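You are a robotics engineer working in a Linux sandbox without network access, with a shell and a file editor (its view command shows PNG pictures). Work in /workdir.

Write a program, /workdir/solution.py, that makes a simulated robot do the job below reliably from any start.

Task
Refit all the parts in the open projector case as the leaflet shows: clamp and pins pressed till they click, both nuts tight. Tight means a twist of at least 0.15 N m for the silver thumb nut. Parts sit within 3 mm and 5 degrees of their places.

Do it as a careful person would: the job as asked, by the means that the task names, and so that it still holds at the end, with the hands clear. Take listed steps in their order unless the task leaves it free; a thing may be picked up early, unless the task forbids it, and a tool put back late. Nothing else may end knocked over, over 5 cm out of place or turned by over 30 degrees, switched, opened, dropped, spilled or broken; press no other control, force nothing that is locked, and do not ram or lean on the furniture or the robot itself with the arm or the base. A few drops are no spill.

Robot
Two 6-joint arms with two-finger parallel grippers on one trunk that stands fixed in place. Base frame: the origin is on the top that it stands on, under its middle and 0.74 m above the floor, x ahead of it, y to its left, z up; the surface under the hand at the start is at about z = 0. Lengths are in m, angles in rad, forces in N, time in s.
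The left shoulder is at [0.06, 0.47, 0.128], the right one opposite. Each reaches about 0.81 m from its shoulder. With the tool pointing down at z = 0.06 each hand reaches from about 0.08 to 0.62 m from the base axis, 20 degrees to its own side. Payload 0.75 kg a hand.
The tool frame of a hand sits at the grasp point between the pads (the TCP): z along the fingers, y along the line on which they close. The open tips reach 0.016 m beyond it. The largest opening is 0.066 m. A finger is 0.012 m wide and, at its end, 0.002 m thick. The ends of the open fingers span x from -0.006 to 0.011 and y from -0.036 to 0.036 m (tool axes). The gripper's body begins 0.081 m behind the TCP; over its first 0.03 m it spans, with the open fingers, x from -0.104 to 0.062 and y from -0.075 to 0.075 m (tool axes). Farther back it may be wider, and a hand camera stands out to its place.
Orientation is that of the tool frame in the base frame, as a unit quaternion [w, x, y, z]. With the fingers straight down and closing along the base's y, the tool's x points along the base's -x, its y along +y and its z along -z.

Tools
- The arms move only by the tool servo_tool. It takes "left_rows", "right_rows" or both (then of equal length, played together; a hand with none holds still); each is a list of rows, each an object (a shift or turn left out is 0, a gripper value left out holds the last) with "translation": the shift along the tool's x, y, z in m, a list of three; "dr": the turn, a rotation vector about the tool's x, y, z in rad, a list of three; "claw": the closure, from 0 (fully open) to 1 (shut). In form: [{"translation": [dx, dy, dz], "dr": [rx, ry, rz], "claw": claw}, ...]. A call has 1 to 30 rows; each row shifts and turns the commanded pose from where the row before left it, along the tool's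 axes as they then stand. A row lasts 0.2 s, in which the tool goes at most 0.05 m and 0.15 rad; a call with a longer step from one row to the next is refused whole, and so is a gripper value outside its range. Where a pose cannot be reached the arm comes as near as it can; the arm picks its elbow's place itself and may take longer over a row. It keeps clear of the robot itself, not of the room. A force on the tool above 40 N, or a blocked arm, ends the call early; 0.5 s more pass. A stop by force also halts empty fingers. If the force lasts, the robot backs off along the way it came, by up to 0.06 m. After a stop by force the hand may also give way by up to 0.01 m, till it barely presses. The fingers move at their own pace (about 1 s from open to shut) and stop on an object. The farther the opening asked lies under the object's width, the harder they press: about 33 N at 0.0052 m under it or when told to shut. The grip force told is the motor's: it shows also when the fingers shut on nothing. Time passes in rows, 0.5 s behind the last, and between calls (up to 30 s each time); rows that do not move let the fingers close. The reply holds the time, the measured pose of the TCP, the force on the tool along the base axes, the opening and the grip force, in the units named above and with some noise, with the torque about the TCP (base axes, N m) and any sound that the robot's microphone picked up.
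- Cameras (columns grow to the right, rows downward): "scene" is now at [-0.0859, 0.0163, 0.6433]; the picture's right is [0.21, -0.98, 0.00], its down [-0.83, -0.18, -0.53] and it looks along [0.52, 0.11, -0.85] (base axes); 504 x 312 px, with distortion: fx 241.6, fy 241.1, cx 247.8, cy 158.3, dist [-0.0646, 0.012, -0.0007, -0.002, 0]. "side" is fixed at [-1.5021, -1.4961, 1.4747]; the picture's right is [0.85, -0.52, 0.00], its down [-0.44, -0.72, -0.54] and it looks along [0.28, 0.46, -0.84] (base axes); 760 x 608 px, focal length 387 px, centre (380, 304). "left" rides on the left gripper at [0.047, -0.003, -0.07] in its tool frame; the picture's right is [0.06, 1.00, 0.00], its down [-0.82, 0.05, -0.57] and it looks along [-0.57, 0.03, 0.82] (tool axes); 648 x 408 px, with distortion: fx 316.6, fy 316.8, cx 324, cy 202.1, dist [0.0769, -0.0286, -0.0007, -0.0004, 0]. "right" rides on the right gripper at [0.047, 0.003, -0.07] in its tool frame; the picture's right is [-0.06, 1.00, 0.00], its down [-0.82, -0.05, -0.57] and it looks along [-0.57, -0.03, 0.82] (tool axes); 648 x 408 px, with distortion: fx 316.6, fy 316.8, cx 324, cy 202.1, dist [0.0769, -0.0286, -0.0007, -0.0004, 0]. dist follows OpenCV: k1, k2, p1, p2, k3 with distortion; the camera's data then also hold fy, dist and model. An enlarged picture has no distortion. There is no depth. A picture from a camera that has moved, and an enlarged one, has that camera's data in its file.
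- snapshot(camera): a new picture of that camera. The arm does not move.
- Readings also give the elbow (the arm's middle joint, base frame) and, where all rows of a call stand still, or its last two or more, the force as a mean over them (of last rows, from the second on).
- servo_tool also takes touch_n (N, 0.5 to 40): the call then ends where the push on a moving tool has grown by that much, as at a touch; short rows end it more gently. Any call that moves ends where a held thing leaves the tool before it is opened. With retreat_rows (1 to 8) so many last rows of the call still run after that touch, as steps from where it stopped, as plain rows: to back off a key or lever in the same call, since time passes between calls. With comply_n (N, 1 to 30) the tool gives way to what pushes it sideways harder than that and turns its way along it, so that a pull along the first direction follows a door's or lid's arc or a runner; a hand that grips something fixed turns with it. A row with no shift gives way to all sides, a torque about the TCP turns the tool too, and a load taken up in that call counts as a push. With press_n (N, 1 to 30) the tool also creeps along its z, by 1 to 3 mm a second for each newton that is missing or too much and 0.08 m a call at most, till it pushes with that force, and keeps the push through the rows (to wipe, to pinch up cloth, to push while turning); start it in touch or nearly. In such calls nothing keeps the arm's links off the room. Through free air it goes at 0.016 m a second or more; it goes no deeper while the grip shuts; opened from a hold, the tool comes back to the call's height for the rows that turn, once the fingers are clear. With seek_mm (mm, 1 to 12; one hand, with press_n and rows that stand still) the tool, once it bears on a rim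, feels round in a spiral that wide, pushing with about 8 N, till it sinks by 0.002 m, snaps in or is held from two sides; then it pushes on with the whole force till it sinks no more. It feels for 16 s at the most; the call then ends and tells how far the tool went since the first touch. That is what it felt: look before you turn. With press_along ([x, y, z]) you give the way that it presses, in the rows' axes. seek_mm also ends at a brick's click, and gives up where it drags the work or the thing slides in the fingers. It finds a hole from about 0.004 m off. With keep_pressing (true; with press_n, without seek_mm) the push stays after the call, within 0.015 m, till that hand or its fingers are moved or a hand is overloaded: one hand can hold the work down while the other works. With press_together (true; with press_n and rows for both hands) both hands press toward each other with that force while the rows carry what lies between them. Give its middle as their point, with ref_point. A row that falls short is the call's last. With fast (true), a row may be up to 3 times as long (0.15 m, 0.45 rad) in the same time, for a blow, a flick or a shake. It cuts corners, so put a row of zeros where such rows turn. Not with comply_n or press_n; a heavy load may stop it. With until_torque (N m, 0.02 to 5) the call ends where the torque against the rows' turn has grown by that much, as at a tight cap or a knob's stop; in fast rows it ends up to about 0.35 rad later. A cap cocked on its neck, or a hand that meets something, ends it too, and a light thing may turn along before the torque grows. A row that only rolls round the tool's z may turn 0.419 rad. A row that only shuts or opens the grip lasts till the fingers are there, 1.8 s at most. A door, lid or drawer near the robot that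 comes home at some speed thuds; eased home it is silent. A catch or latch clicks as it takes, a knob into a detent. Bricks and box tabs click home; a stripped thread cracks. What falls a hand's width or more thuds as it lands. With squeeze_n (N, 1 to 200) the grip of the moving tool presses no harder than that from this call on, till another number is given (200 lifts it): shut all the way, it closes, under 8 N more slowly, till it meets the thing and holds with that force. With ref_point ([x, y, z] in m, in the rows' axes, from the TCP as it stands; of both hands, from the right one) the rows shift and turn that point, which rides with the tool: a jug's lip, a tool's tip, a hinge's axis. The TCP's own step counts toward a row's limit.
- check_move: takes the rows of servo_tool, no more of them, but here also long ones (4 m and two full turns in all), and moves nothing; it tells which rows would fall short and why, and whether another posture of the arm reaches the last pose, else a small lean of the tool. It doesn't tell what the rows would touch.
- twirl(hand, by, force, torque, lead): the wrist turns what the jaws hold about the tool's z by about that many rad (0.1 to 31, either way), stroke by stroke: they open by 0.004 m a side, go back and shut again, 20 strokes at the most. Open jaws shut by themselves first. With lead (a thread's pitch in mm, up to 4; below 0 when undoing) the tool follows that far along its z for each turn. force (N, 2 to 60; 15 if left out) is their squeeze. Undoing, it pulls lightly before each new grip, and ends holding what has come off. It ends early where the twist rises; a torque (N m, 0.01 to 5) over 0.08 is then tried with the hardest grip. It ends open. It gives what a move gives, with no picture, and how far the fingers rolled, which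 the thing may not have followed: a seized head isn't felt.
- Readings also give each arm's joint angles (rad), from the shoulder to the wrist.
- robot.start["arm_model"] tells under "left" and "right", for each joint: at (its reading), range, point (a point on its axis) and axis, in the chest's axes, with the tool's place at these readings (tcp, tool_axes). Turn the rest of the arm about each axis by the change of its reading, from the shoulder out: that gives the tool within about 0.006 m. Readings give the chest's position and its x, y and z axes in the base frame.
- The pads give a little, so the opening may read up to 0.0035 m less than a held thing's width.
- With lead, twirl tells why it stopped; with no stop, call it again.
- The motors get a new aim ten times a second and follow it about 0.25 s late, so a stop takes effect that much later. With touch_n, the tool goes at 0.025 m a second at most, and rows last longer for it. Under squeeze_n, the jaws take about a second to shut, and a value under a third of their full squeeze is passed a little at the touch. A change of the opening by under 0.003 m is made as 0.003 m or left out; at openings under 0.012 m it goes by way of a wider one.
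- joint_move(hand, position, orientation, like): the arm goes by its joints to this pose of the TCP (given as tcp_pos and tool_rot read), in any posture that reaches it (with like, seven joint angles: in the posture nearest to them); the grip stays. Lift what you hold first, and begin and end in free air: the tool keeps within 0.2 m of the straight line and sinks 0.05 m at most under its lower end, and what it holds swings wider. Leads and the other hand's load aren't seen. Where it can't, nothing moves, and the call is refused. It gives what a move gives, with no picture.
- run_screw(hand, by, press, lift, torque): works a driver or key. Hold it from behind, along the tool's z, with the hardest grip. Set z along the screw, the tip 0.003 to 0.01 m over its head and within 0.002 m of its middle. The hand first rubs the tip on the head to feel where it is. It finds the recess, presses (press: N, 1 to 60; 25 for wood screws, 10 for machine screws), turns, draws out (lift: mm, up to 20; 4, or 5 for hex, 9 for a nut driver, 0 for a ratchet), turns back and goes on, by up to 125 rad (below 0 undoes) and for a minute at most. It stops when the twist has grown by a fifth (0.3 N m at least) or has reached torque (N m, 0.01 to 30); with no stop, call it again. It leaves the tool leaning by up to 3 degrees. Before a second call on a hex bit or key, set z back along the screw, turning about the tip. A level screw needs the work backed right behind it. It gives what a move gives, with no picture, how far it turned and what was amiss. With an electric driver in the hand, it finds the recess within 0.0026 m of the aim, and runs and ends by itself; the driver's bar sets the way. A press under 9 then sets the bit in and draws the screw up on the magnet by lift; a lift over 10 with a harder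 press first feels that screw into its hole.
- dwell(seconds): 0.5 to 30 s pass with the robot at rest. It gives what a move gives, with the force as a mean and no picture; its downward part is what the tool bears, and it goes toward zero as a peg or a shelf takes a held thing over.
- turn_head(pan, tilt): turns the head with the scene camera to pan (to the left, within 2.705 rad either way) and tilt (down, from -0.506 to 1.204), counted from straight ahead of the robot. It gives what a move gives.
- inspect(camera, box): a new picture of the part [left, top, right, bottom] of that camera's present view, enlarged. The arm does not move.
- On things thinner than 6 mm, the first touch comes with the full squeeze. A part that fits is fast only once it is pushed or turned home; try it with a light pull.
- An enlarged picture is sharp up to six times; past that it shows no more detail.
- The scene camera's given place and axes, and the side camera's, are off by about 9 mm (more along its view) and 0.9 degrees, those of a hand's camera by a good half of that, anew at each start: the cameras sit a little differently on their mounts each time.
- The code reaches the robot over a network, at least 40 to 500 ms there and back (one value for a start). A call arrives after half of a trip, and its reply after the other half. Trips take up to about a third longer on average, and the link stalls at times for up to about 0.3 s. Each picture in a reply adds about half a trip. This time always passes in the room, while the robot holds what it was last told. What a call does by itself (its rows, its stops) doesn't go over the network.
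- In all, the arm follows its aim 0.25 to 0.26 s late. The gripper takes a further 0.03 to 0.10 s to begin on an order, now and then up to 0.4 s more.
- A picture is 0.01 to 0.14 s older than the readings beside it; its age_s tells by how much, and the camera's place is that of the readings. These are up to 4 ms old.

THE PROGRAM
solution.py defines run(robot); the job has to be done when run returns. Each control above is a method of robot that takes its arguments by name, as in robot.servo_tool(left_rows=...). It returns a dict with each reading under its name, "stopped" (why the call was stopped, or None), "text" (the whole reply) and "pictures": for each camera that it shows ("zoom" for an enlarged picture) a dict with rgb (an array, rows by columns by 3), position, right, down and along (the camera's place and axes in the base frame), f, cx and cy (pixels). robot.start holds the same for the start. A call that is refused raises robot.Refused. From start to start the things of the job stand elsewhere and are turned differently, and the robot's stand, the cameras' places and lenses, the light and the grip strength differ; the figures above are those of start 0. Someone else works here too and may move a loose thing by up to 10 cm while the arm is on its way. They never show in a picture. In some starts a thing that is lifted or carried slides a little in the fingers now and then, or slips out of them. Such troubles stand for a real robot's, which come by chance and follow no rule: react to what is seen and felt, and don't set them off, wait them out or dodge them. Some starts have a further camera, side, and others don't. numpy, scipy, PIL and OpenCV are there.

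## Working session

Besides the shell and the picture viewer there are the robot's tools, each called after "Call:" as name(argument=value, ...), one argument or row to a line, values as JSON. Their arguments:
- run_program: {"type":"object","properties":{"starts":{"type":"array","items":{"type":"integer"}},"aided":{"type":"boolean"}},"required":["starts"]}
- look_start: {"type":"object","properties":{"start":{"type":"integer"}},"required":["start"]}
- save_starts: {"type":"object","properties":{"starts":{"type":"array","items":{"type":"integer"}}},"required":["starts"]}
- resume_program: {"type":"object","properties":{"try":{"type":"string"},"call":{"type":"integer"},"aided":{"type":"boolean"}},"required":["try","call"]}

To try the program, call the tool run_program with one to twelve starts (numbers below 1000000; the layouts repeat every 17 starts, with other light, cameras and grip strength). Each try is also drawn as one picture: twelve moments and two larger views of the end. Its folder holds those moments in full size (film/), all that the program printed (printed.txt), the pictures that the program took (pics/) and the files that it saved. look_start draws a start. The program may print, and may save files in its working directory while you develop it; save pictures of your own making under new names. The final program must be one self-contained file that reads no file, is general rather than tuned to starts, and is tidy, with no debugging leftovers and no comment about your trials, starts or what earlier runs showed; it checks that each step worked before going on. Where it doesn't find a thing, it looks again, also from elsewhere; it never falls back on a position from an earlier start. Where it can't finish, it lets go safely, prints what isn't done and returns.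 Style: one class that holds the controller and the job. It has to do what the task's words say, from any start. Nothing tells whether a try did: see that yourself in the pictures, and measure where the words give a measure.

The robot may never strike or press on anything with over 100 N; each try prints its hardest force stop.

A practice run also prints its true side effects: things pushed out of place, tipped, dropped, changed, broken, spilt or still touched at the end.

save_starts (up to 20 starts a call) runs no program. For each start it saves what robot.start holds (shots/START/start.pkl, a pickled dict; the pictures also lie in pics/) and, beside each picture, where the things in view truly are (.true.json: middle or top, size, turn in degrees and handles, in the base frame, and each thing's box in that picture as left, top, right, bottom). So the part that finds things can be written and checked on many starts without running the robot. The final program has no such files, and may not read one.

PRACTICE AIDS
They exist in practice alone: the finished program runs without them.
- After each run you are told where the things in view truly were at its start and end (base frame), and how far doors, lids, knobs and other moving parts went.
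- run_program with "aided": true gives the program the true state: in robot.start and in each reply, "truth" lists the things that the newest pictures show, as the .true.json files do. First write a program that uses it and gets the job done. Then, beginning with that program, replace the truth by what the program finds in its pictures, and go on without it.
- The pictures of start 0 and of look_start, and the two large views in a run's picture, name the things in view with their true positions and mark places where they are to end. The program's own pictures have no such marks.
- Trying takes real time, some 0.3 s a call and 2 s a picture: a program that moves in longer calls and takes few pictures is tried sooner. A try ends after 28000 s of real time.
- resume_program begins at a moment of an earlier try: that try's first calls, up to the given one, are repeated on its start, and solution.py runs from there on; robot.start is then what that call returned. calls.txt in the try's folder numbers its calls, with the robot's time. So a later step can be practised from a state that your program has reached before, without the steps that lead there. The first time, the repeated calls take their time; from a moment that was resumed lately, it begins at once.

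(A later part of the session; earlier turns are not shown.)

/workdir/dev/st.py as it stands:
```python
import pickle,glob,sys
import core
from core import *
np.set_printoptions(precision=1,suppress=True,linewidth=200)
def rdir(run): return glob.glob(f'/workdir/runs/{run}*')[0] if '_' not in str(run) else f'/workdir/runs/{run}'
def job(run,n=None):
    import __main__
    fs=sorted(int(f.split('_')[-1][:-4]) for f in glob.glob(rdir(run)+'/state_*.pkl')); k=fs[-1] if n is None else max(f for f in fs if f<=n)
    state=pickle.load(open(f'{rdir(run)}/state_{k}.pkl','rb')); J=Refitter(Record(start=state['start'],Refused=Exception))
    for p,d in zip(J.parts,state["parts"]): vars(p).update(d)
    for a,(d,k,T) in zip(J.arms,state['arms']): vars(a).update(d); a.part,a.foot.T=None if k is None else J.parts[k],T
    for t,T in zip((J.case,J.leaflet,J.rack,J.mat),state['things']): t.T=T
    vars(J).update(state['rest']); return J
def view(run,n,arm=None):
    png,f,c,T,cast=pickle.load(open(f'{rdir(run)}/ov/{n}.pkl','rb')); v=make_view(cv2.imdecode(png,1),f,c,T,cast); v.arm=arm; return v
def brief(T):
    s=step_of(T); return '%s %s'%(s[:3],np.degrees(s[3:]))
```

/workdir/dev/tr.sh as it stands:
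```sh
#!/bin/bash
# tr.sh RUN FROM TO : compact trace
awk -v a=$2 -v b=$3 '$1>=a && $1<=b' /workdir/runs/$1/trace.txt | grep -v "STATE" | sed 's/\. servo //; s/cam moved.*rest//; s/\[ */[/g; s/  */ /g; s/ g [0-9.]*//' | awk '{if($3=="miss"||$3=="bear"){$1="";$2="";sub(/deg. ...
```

```bash
cd /workdir/dev; cat vision.py
```

```text
from geom import *


# ---------------------------------------------------------------- pictures and models in them

WOOD = (180, 137, 88)


def make_view(rgb, f, centre, T, cast=1.0):
    """A picture without distortion, taken from the camera pose T, with its light evened out on the table's wood.
    Where it shows too little wood, the camera's colour cast is taken as given."""
    sample = rgb[::4, ::4].reshape(-1, 3) * cast + 1.0
    warmth, redness = np.log(sample[:, 0] / sample[:, 2]), np.log(sample[:, 0] / sample[:, 1])
    wood = (np.abs(warmth - 0.76) < 0.22) & (np.abs(redness - 0.39 * warmth) < 0.09) & (sample[:, 0] > 60)
    gain = cast * np.full(3, 165 / np.percentile(sample.mean(1), 90))
    if wood.mean() > 0.06:
        gain = WOOD / np.percentile(sample[wood], 60, axis=0)
        gain = cast * gain.mean() * np.clip(gain / gain.mean(), 0.88, 1.13)
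    light = np.log(cv2.GaussianBlur(rgb.astype(np.float32), (0, 0), 0.8) * gain.astype(np.float32) + np.float32(20))
    return Record(rgb=rgb, light=light, f=f, centre=np.array(centre, float), T=T, size=np.array(rgb.shape[1::-1]),
                  cast=gain / gain.mean() if wood.mean() > 0.35 else cast, maps={}, arm=None, doubt=0.001)


def likeness(light, colour):
    """How well pixels go with a colour in any likely shade (0 to 1). A mirror's colour is unknown: not a number."""
    if np.isnan(colour[0]):
        return 1 - 0.4 * likeness(light, WOOD)
    if colour == WOOD:
        red, green, blue = np.moveaxis(np.log(np.exp(light) - 18), -1, 0)
        off = ((red - blue - 0.76) / 0.2) ** 2 + ((red - green - 0.385 * (red - blue)) / 0.055) ** 2
        return 1 / (1 + (off + (np.maximum(4.3 - red, 0) / 0.2) ** 2) ** 3)
    tone = np.log(np.array(colour, np.float32) + 20)
    level, hue = light.mean(-1), tone - tone.mean()
    tint = light - level[..., None]
    depth = np.clip(tint @ hue / (hue @ hue + 1e-6), 0.62, 1.45)
    off = ((tint - depth[..., None] * hue) ** 2).sum(-1) / (0.11 ** 2 + 0.2 ** 2 * (hue @ hue))
    shade = np.maximum(np.abs(level - tone.mean() + 0.15) - 0.45, 0) / 0.2
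    return 1 / (1 + 0.25 * (off + shade ** 2) ** 2)


def project(view, points):
    """Pixels of points given in the camera's frame."""
    return points[..., :2] / np.maximum(points[..., 2:], 1e-3) * view.f + view.centre


def pixels(view, points):
    return project(view, apply(inverse(view.T), points))


def rays(view, uv):
    uv = (np.asarray(uv, float) - view.centre) / view.f
    return np.concatenate([uv, np.ones_like(uv[..., :1])], -1) @ view.T[:3, :3].T


def on_level(view, uv, z):
    """Where the lines of sight through pixels reach the height z."""
    ray = rays(view, uv)
    return view.T[:3, 3] + ray * (z - view.T[2, 3]) / np.minimum(ray[..., 2:], -1e-3)


def cut_near(polygon, near):
    out = []
    for a, b in zip(polygon, np.roll(polygon, -1, 0)):
        if a[2] >= near:
            out.append(a)
        if (a[2] >= near) != (b[2] >= near):
            out.append(a + (b - a) * (near - a[2]) / (b[2] - a[2]))
    return np.array(out)


def render(view, things, under=None):
    """Draws (model, pose) pairs, over an earlier drawing if given. Face 0 is the background."""
    width, height = view.size
    if under is None:
        face, nearness = np.zeros((height, width), np.int32), np.zeros((height, width), np.float32)
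        normals, colours, owners = [np.array([[0, 0, 1.0]])], [np.full((1, 3), np.nan)], [[-1]]
    else:
        face, nearness = under.face.copy(), under.nearness.copy()
        normals, colours, owners = [under.normals], [under.colours], [np.full(len(under.normals), -1)]
    xs = ((np.arange(width) - view.centre[0]) / view.f).astype(np.float32)
    ys = ((np.arange(height) - view.centre[1]) / view.f).astype(np.float32)[:, None]
    firsts = []
    for index, (model, T) in enumerate(things):
        first = sum(map(len, normals))
        firsts.append(first)
        normals.append(model.normals @ T[:3, :3].T)
        colours.append(model.colours)
        owners.append(np.full(len(model.faces), index))
        M = inverse(view.T) @ T
        corners, facing = apply(M, model.corners), model.normals @ M[:3, :3].T
        offset = (facing * apply(M, model.anchors)).sum(1)
        uv = project(view, corners)
        low, high = (op.reduceat(np.c_[uv, corners[:, 2]][model.flat], model.starts) for op in (np.minimum, np.maximum))
        cut = low[:, 2] < 8
        inside = (high[:, :2] >= 0).all(1) & (low[:, :2] < view.size).all(1)
        planes = (facing / np.minimum(offset, -1e-6)[:, None]).astype(np.float32)
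        for k in np.flatnonzero((offset < -1e-3) & (high[:, 2] > 8) & (inside | cut)):
            outline = project(view, cut_near(corners[model.faces[k]], 8)) if cut[k] else uv[model.faces[k]]
            lo, hi = (outline.min(0), outline.max(0)) if cut[k] else (low[k], high[k])
            x0, y0 = max(int(lo[0]), 0), max(int(lo[1]), 0)
            x1, y1 = min(int(hi[0]) + 2, width), min(int(hi[1]) + 2, height)
            if x1 <= x0 or y1 <= y0:
                continue
            mask = np.zeros((y1 - y0, x1 - x0), np.uint8)
            cv2.fillPoly(mask, [((outline - (x0, y0)) * 16).astype(np.int32)], 1, shift=4)
            a, b, c = planes[k]
            depth = np.minimum(a * xs[x0:x1] + (b * ys[y0:y1] + c), np.float32(1 / max(low[k, 2], 8)))
            win = (mask > 0) & (depth > nearness[y0:y1, x0:x1])
            nearness[y0:y1, x0:x1][win] = depth[win]
            face[y0:y1, x0:x1][win] = first + k
    normals, colours = np.concatenate(normals), np.concatenate(colours)
    return Record(face=face, nearness=nearness, normals=normals, colours=colours, firsts=firsts,
                  owner=np.concatenate(owners), tone=np.log(colours * (0.7 + 0.3 * normals[:, 2:]) + 20))


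def window(view, model, T, under=None):
    """The part of a view, and of a drawing of it, that a model takes up."""
    uv = pixels(view, apply(T, model.corners))
    low = np.clip(uv.min(0) - 12, 0, view.size - 2).astype(int)
    high = np.clip(uv.max(0) + 12, low + 2, view.size).astype(int)
    area = np.s_[low[1]:high[1], low[0]:high[0]]
    if under is not None:
        under = Record(**{**vars(under), 'face': under.face[area], 'nearness': under.nearness[area]})
    return Record(f=view.f, T=view.T, centre=view.centre - low, size=high - low, corner=low, area=area), under


def outline(view, model, T, under=None, gap=4.0):
    """The points of a model's edges that should show in a view, about `gap` pixels apart."""
    view, under = window(view, model, T, under)
    drawn = render(view, [(model, T)], under)
    M = inverse(view.T) @ T
    front = (model.normals * (apply(inverse(M), np.zeros(3)) - model.anchors)).sum(1) > 0
    a, b = front[model.sides].T
    index = np.flatnonzero(np.where(model.sharp, a | b, a != b))
    points = apply(M, model.points[index])
    uv = project(view, points)
    keep = (points[:, 2] > 10) & (uv > 4).all(1) & (uv < view.size - 5).all(1)
    index, points, uv = index[keep], points[keep], uv[keep]
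    along = (project(view, points + 0.01 * model.tangents[index] @ M[:3, :3].T) - uv) * 100
    across = unit(along)[:, ::-1] * (1, -1)
    faces, depths = [], []
    for side in (-1.6, 1.6):
        u, v = np.round(uv + side * across).astype(int).T
        faces.append(drawn.face[v, u])
        depths.append(1 / np.maximum(drawn.nearness[v, u], 1e-5) - points[:, 2])
    slack = 0.6 + 5 * points[:, 2] / view.f
    own = [(face[:, None] == model.sides[index] + drawn.firsts[0]).any(1) for face in faces]
    close = [(np.abs(depth) < slack) & (drawn.owner[face] == 0) for face, depth in zip(faces, depths)]
    seen = (own[0] | own[1] | ((close[0] | close[1]) & ~model.sharp[index]))
    seen &= (own[0] | (depths[0] > -slack)) & (own[1] | (depths[1] > -slack))
    contrast = drawn.tone[faces[1]] - drawn.tone[faces[0]]
    differs = ((drawn.normals[faces[0]] * drawn.normals[faces[1]]).sum(1) < 0.95) \
        | ~(np.abs(contrast).max(1) < 0.1) | (np.abs(depths[0] - depths[1]) > 2 * slack)
    keep = np.flatnonzero(seen & differs & (np.linalg.norm(along, axis=1) > 0.2 * view.f / points[:, 2]))
    cell = np.c_[uv[keep] // gap, np.round(across[keep] * np.sign(across[keep] @ (1, 0.3))[:, None] * 1.5)]
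    keep = keep[np.unique(cell @ (1e7, 1e3, 10, 1), return_index=True)[1]]
    return Record(index=index[keep], points=model.points[index[keep]], uv=uv[keep] + view.corner,
                  across=across[keep], contrast=np.nan_to_num(contrast[keep]), drawn=drawn, window=view)


def slopes(view, T, points, across):
    """How many pixels edge points move across their edges for a small step of the model."""
    M = inverse(view.T) @ T
    p = apply(M, points)
    pull = np.c_[across, -(across * p[:, :2]).sum(1) / p[:, 2]] * (view.f / p[:, 2:]) @ M[:3, :3]
    return np.c_[pull, np.cross(points, pull)]


def edges_near(view, line, reach, most=5):
    """The strongest steps of brightness across each edge point: their offsets and strengths (0 to 1)."""
    offsets = np.arange(-reach - 2, reach + 3, dtype=np.float32)
    centre = line.uv[:, None] + offsets[:, None] * line.across[:, None]
    along = (line.across[:, ::-1] * (1, -1))[:, None]
    profile = sum(cv2.remap(view.light, (centre + t * along).astype(np.float32), None, cv2.INTER_LINEAR,
                            borderMode=cv2.BORDER_REPLICATE) for t in (-1.5, 0, 1.5)) / 3
    slope = (profile[:, 2:] - profile[:, :-2]) / 2
    size = np.sqrt((slope ** 2).mean(2))
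    left, mid, right = size[:, :-2], size[:, 1:-1], size[:, 2:]
    place = offsets[2:-2] + 0.5 * (right - left) / np.maximum(2 * mid - left - right, 1e-6)
    agree = (unit(slope[:, 1:-1]) * unit(line.contrast)[:, None]).sum(2)
    sure = np.clip(np.linalg.norm(line.contrast, axis=1) / 0.4, 0, 1)[:, None]
    strength = mid ** 2 / (mid ** 2 + 0.022 ** 2) * (1 - 0.42 * sure * (1 - agree)) * ((mid >= left) & (mid > right))
    best = np.argsort(-strength * (1 - 0.3 * np.abs(offsets[2:-2]) / reach), 1)[:, :most]
    strength = np.take_along_axis(strength, best, 1)
    return np.take_along_axis(place, best, 1) * (strength > 0), strength


def settle_edges(J, places, strengths, noise, prior, drift, widths):
    """The step that lays edge points on the steps found near them, by annealed soft matching."""
    step, information = np.zeros(J.shape[1]), prior
    for width in widths:
        error = places - (J @ step)[:, None]
        match = strengths * np.exp(-0.5 * (error / width) ** 2)
        match /= (match.sum(1, keepdims=True) + 0.25) * (4 * width ** 2 + noise[:, None])
        information = J.T @ (J * match.sum(1, keepdims=True)) + prior
        step += np.linalg.solve(information, J.T @ (match * error).sum(1) - prior @ (drift + step))
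    return step, information


def fit(views, model, T, covariance, reaches=(8, 4), unders=None, expected=None, gap=4.0, rough=0.0):
    """Refines a model's pose on the edges in views. The pose is expected at `expected` (else T), with the given
    covariance in the model's frame. Each edge of the model may be off by `rough` mm, and each view by its doubt."""
    expected, offsets = T if expected is None else expected, np.zeros(2 * len(views))
    prior = np.diag(np.r_[np.zeros(6), np.repeat([view.doubt for view in views], 2) ** -2.0])
    prior[:6, :6] = np.linalg.inv(covariance)
    for reach in reaches:
        rows = []
        for k, (view, under) in enumerate(zip(views, unders or [None] * len(views))):
            line = outline(view, model, T, under, gap)
            if len(line.uv):
                scale = view.f / apply(inverse(view.T) @ T, line.points)[:, 2]
                aside = np.kron(np.eye(len(views))[k], line.across * scale[:, None])
                line.uv = line.uv + scale[:, None] * offsets[2 * k:2 * k + 2]
                edge = model.edge_of[line.index]
                rows.append((np.c_[slopes(view, T, line.points, line.across), aside], *edges_near(view, line, reach),
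                             np.maximum(np.bincount(edge)[edge] / 2, 3) * (rough * scale) ** 2))
        if not rows:
            return Record(T=T, covariance=covariance, score=0.0, count=0)
        J, places, strengths, noise = map(np.concatenate, zip(*rows))
        step, information = settle_edges(J, places, strengths, noise, prior,
                                         np.r_[step_of(inverse(expected) @ T), offsets], np.geomspace(reach / 2.2, 0.7, 14))
        T, offsets = T @ nudge(step[:6]), offsets + step[6:]
    slack = 0.9 + 0.15 * np.sqrt(noise)[:, None] * bool(rough)
    hit = (strengths * np.exp(-0.5 * ((places - (J @ step)[:, None]) / slack) ** 2)).max(1)
    return Record(T=T, covariance=np.linalg.inv(information)[:6, :6], score=hit.mean(), count=len(hit))


def colour_match(view, model, T, under=None):
    """How well a model's colours go with a view, and the share of the model that is not hidden there."""
    part, under = window(view, model, T, under)
    drawn = render(part, [(model, T)], under)
    seen = drawn.owner[drawn.face] == 0
    if seen.sum() < 20:
        return 0.0, 0.0
    every = 1 + seen.sum() // 3000
    light, kinds = view.light[part.area][seen][::every], model.kinds[drawn.face[seen][::every] - drawn.firsts[0]]
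    match = sum(likeness(light[kinds == k], model.palette[k]).sum() for k in np.unique(kinds)) / len(kinds)
    hull = cv2.convexHull(pixels(view, apply(T, model.corners)).astype(np.float32))
    frame = (np.array([(0, 0), (1, 0), (1, 1), (0, 1)]) * view.size).astype(np.float32)
    framed = cv2.intersectConvexConvex(hull, frame)[0] / max(cv2.contourArea(hull), 1)
    return float(match), framed * seen.sum() / np.count_nonzero(render(part, [(model, T)]).face)


# ---------------------------------------------------------------- finding things

def shrunk(picture, scale):
    return cv2.blur(picture, (scale | 1, scale | 1))[::scale, ::scale]


def edge_maps(view, scale):
    """For 8 directions, how clearly the picture has such an edge at each of its `scale` times larger pixels."""
    if 'edges' not in view.maps:
        gx, gy = (cv2.Sobel(view.light, cv2.CV_32F, *d, scale=1 / 8) for d in ((1, 0), (0, 1)))
        best = (gx ** 2 + gy ** 2).argmax(2)[..., None]
        gx, gy = (np.take_along_axis(g, best, 2)[..., 0] for g in (gx, gy))
        size = gx ** 2 + gy ** 2
        size, direction = size / (size + 0.035 ** 2), np.arctan2(gy, gx)
        view.maps['edges'] = [(size * np.cos(direction - np.float32(k * np.pi / 8)) ** 10 * 255).astype(np.uint8)
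                              for k in range(8)]
    if scale not in view.maps:
        wide = np.ones((scale | 1, scale | 1))
        view.maps[scale] = [cv2.GaussianBlur(cv2.dilate(m, wide)[::scale, ::scale], (0, 0), 0.8)
                            for m in view.maps['edges']]
    return view.maps[scale]


def colour_map(view, colour, scale):
    key = (scale, *np.nan_to_num(colour))
    if key not in view.maps:
        view.maps[key] = (likeness(shrunk(view.light, scale), colour) * 255).astype(np.uint8)
    return view.maps[key]


def template(model, direction):
    """Points on a model's edges and faces that show from about this direction in its frame."""
    key = tuple(np.round(unit(direction) * 4.5))
    if key not in model.templates:
        along = -unit(key)
        right = unit(np.cross(along, (0.31, 0.53, 0.79)))
        T = pose(np.c_[right, np.cross(along, right), along], model.middle - 8 * model.radius * along)
        half = int(70 + 0.8 * min(model.radius, 200))
        view = Record(f=7.5 * half, centre=np.array([half + 10.0] * 2), size=np.array([2 * half + 20] * 2), T=T)
        line = outline(view, model, np.eye(4), gap=5)
        edge = line.index[np.linspace(0, len(line.index) - 1, min(len(line.index), half)).astype(int)]
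        v, u = np.nonzero(cv2.erode((line.drawn.face > 0).astype(np.uint8), np.ones((3, 3))))
        v, u = (a[(np.arange(48) * len(a) / 48).astype(int)] for a in (v, u))
        inner = T[:3, 3] + rays(line.window, np.c_[u, v]) / line.drawn.nearness[v, u][:, None]
        model.templates[key] = Record(points=np.r_[model.points[edge], inner], tangents=model.tangents[edge],
                                      kinds=model.kinds[line.drawn.face[v, u] - 1])
    return model.templates[key]


def search(view, model, rests, spots, reach, grain=2.5):
    """Tries a model in each of the poses `rests`, carried over the table to within `reach` pixels of each of the
    pixels `spots`. Gives the best (score, pose) of each try, the best first. `grain` is the step in mm."""
    if not len(spots):
        return []
    far = np.median(apply(inverse(view.T), on_level(view, spots, 0))[:, 2])
    scale = int(np.clip(round(grain * view.f / far), 2, 10))
    r = int(np.ceil(reach / scale))
    maps = np.array(edge_maps(view, scale) + [colour_map(view, c, scale) for c in model.palette])
    maps = np.pad(maps, ((0, 0), (2 * r + 1, 2 * r + 1), (2 * r + 1, 2 * r + 1)), constant_values=40)
    patches = np.lib.stride_tricks.sliding_window_view(maps, (2 * r + 1, 2 * r + 1), (1, 2))
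    last, back, found = np.array(patches.shape[:0:-1][2:]) - 1, inverse(view.T), []
    for rest in rests:
        middle = apply(rest, model.middle)
        for spot, place in zip(spots, on_level(view, spots, middle[2])):
            M = back @ shift(*(place - middle)) @ rest
            shape = template(model, -M[:3, :3].T @ M[:3, 3] - model.middle)
            points, n = apply(M, shape.points), len(shape.tangents)
            along = shape.tangents @ M[:3, :3].T
            along = along[:, :2] - points[:n, :2] * (along[:, 2:] / points[:n, 2:])
            layers = np.r_[np.round(np.arctan2(along[:, 0], -along[:, 1]) * 8 / np.pi).astype(int) % 8, shape.kinds + 8]
            u, v = np.clip(np.round(project(view, points) / scale).astype(int) + r + 1, 0, last).T
            answers = patches[layers, v, u]
            score = answers[:n].sum(0, np.uint16).astype(np.float32) * answers[n:].sum(0, np.uint16)
            j, i = divmod(int(score.argmax()), 2 * r + 1)
            found.append((score[j, i] / (n * len(shape.kinds) * 255 ** 2), spot + (np.array([i, j]) - r) * scale, rest))
    found.sort(key=lambda f: -f[0])
    return [(score, shift(*(on_level(view, uv, apply(rest, model.middle)[2]) - apply(rest, model.middle))) @ rest)
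            for score, uv, rest in found[:300]]


def search_eye(views, models, steps):
    """Of many small steps of a camera, the ones that lay each model best on the edges in its view."""
    score = 0
    for view, model in zip(views, models):
        line, maps = outline(view, model, np.eye(4), gap=8), np.array(edge_maps(view, 4))
        layers = np.round(np.arctan2(line.across[:, 1], line.across[:, 0]) * 8 / np.pi).astype(int) % 8
        uv = np.round(project(view, apply(inverse(view.T), line.points) - steps[:, None]) / 4).astype(int)
        u, v = np.moveaxis(np.clip(uv, 0, np.array(maps.shape[:0:-1]) - 1), -1, 0)
        score = score + maps[layers, v, u].mean(1)
    return steps[np.argsort(-score)]


def spots_in(view, wanted, reach):
    """Pixels, twice `reach` apart, that cover the wanted part of a view."""
    near = cv2.dilate(wanted.astype(np.uint8), np.ones((2 * reach + 1, 2 * reach + 1)))[reach::2 * reach, reach::2 * reach]
    return np.argwhere(near)[:, ::-1] * 2.0 * reach + reach


def mosaic(whole, tiles):
    """One picture, its focal length and centre, from enlarged parts of the picture `whole`."""
    def mapping(picture, f, centre):
        k = f / picture['f']
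        return np.c_[np.eye(2) * k, centre - k * (np.array([picture['cx'], picture['cy']]) - 0.5)]

    k = np.median([tile['f'] for tile in tiles]) / whole['f']
    f, centre = k * whole['f'], k * np.array([whole['cx'], whole['cy']]) - 0.5
    size = tuple(int(k * n) for n in whole['rgb'].shape[1::-1])
    rgb = cv2.warpAffine(whole['rgb'], mapping(whole, f, centre), size, borderMode=cv2.BORDER_REPLICATE)
    for tile in tiles:
        M = mapping(tile, f, centre)
        inside = cv2.warpAffine(np.ones(tile['rgb'].shape[:2], np.uint8), M, size, flags=cv2.INTER_NEAREST) > 0
        if inside.any():
            sharp = cv2.warpAffine(tile['rgb'], M, size, flags=cv2.INTER_CUBIC, borderMode=cv2.BORDER_REPLICATE)[inside]
            rgb[inside] = np.clip(sharp * (rgb[inside].mean(0) / (sharp.mean(0) + 1e-3)), 0, 255)
    return rgb, f, centre
```

```bash
cd /workdir/dev; ./tr.sh 026_start8 520 600 170 | grep -vE "^[0-9]+ +[lr] [0-9]" | head -40; cat t56.py t57.py; ls ../runs/026_start8/ov | grep -E "^5[2-6]" | tr '\n' ' '
```

```text
521  . joint l [301.4 437. 300.9] F [1.1 0. 0.6] gap 26.9
523  look clamp True 0.88 [0.7 0.4 2.1] [-0.4 -0.2 -0. ]
525  look clamp True 0.84 [-0.9 -0. -0.4] [-0. 1.5 0.5]
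533  . joint r [267.2 -136.6 112.3] F [0.7 1.6 0.6] gap 16.0
536  load 0.76 [1.5 -0.2 0.2] [0.9 0.4 0.3]
537  PLAN clamp ('fit_in', 'left', 'cost 2.1', 'tilt 22', 'gap', 23.0) 0s
538  . joint l [299.1 -44.1 118.4] F [0.7 -1.4 0.7] gap 14.8
541  case l [-0. 0.1 0.3] [0. 0. -0.]
543  load 0.73 [0.2 0. 1.6] [-0. -5.2 0.1]
545  case l [0. 0. -0.] [0. -0. -0.]
547  load 0.79 [1.2 0. 0.6] [0. -1.4 0. ]
571  case l [0.1 0.2 0.2] [0. -0. -0.]
573  load 0.55 [5.5 -0.4 0.3] [-0. -1. -0.5]
598  case l [0.3 0. -0.3] [0. -0.2 0.2]
600  load 0.60 [2.6 -0. 0.2] [-0.4 21.8 0.6]

from st import *
run='026_start8'; J=job(run,537); arm=J.arms[0]; part=arm.part; m=part.kind.model; tiles=[]
for n in (535,542,546):
    v=view(run,n,arm); tool=v.T@inverse(mount_of(arm)); arm.q=readings_for(arm,tool); T=tool@arm.hold; part.T=T
    under=J.drawing(v,[part])
    def refined(start,mm,deg,reaches):
        A=adjoint(inverse(start)@tool@shift(*TIP)); return fit([v],m,start,A@spread(mm,deg)@A.T,reaches,[under],rough=0.25)
    firm=refined(T,(0.6,0.4,0.6),(1,1,0.7),(12,6,4)); loose=refined(T,(4,0.5,4),(2,10,1.5),(24,14,8,5,4))
    for f in (firm,loose):
        foot=m.middle*(1,1,0); S=np.c_[np.eye(3),-np.cross(np.eye(3),foot).T*-1]
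        print(n,'%.3f'%f.score,f.count,brief(inverse(shift(*TIP))@inverse(tool)@f.T@inverse(arm.hold)@shift(*TIP)),'foot',apply(inverse(tool)@f.T,foot)-apply(arm.hold,foot),'sd',np.sqrt(np.diag(f.covariance))*(1,1,1,57,57,57))
    im=(255*(v.rgb/255.)**0.7).astype(np.uint8)
    for TT,c in ((T,(255,0,0)),(loose.T,(0,255,0))):
        for u in outline(v,m,TT,under,gap=6).uv:
            x,y=np.round(u).astype(int); im[y:y+2,x:x+2]=c
    h,w=im.shape[:2]; tiles.append(im[:,w//2-200:w//2+200])
cv2.imwrite('/workdir/v/a.png',np.hstack(tiles)[:,:,::-1])
import glob,re,numpy as np,collections
for f in sorted(glob.glob('/workdir/runs/02[036]_start*/trace.txt')):
    out=[];cur=None;k=0
    for l in open(f):
        w=l.split()
        if len(w)<3: continue
        if w[2]=='PLAN':
            m=re.search(r"PLAN (.*) \('(\w+)'",l); cur=m and (m[1],m[2]); k=0
        if w[2]=='load' and cur:
            v=np.array([float(x) for x in re.findall(r'-?\d+\.\d*',l.split('load')[1])]); k+=1
            if cur[1] in('fit_in','put_down') and k<=2 and (np.abs(v[1:4]).max()>1.5 or abs(v[5])>3): out.append('%s %s%s%d %.2f(%.1f %.1f %.0f°)'%(w[0],cur[0].split()[-1][:5],cur[1][0].upper(),k,v[0],v[1],v[3],v[5]))
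    print(f.split('/')[-2],'; '.join(out[:14]))
523.pkl 523look.jpg 525.pkl 525look.jpg 53.pkl 535.pkl 536.pkl 536load0.jpg 536load1.jpg 537.pkl 53case.jpg 541.pkl 541case.jpg 542.pkl 543.pkl 543load0.jpg 543load1.jpg 545.pkl 545case.jpg 546.pkl 547.pkl 547load0.jpg 547load1.jpg 56.pkl 56case.jpg 
```

```bash
cd /workdir/dev; export OMP_NUM_THREADS=1 OPENBLAS_NUM_THREADS=1; python t56.py; grep -n "def clamp_shape" -A14 scenery.py
```

```text
535 0.774 174 [ 0. -0.  0.] [-0. -0.  0.] foot [ 0. -0.  0.] sd [1.  1.  0.6 0.9 1.  0.5]
535 0.781 170 [ 0.6 -0.   0.8] [-0.1  0.8 -0. ] foot [1.4 0.  0.8] sd [5.3 1.9 1.7 1.8 5.5 0.6]
542 0.483 172 [ 0.1 -0.1  0.1] [ 0.1 -0.1 -0.2] foot [ 0.  -0.2  0.1] sd [1.  1.  0.6 0.9 1.  0.6]
542 0.729 166 [0.2 0.  1.6] [-0.  -5.2  0. ] foot [-4.9  0.   0.9] sd [6.1 1.9 1.8 1.8 6.  0.7]
546 0.498 173 [-0.  -0.1  0. ] [ 0.1 -0.  -0.2] foot [-0.  -0.2  0. ] sd [1.1 1.  0.6 0.9 1.  0.6]
546 0.776 167 [1.4 0.  2.3] [ 0.  -5.4  0.1] foot [-3.9 -0.   1.6] sd [6.1 1.9 1.8 1.8 6.  0.6]
110:def clamp_shape():
111-    outline = [(-30, 0), (-25, 0), (-25, 52.2), (25, 52.2), (25, 0), (30, 0), (30, 61), (-30, 61)]
112-    return prism(outline, 'y', -7.8, 7.8, (215, 192, 168))
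113-
114-
115-def fan_shape():
116-    a = np.arange(24) * np.pi / 12
117-    circle = np.c_[np.cos(a), np.sin(a)]
118-    square = circle / np.abs(circle).max(1, keepdims=True) * 25
119-    rings = [np.c_[np.full(24, x), ring + (0, 25)]
120-             for x, ring in ((-7.5, square), (7.5, square), (7.5, circle * 23.6), (-7.5, circle * 23.6))]
121-    return loft(rings, BLACK, closed=True) + rod(9, -6, 6, BLACK, (0, 25), 'x', 16)
122-
123-
124-def power_shape():
```

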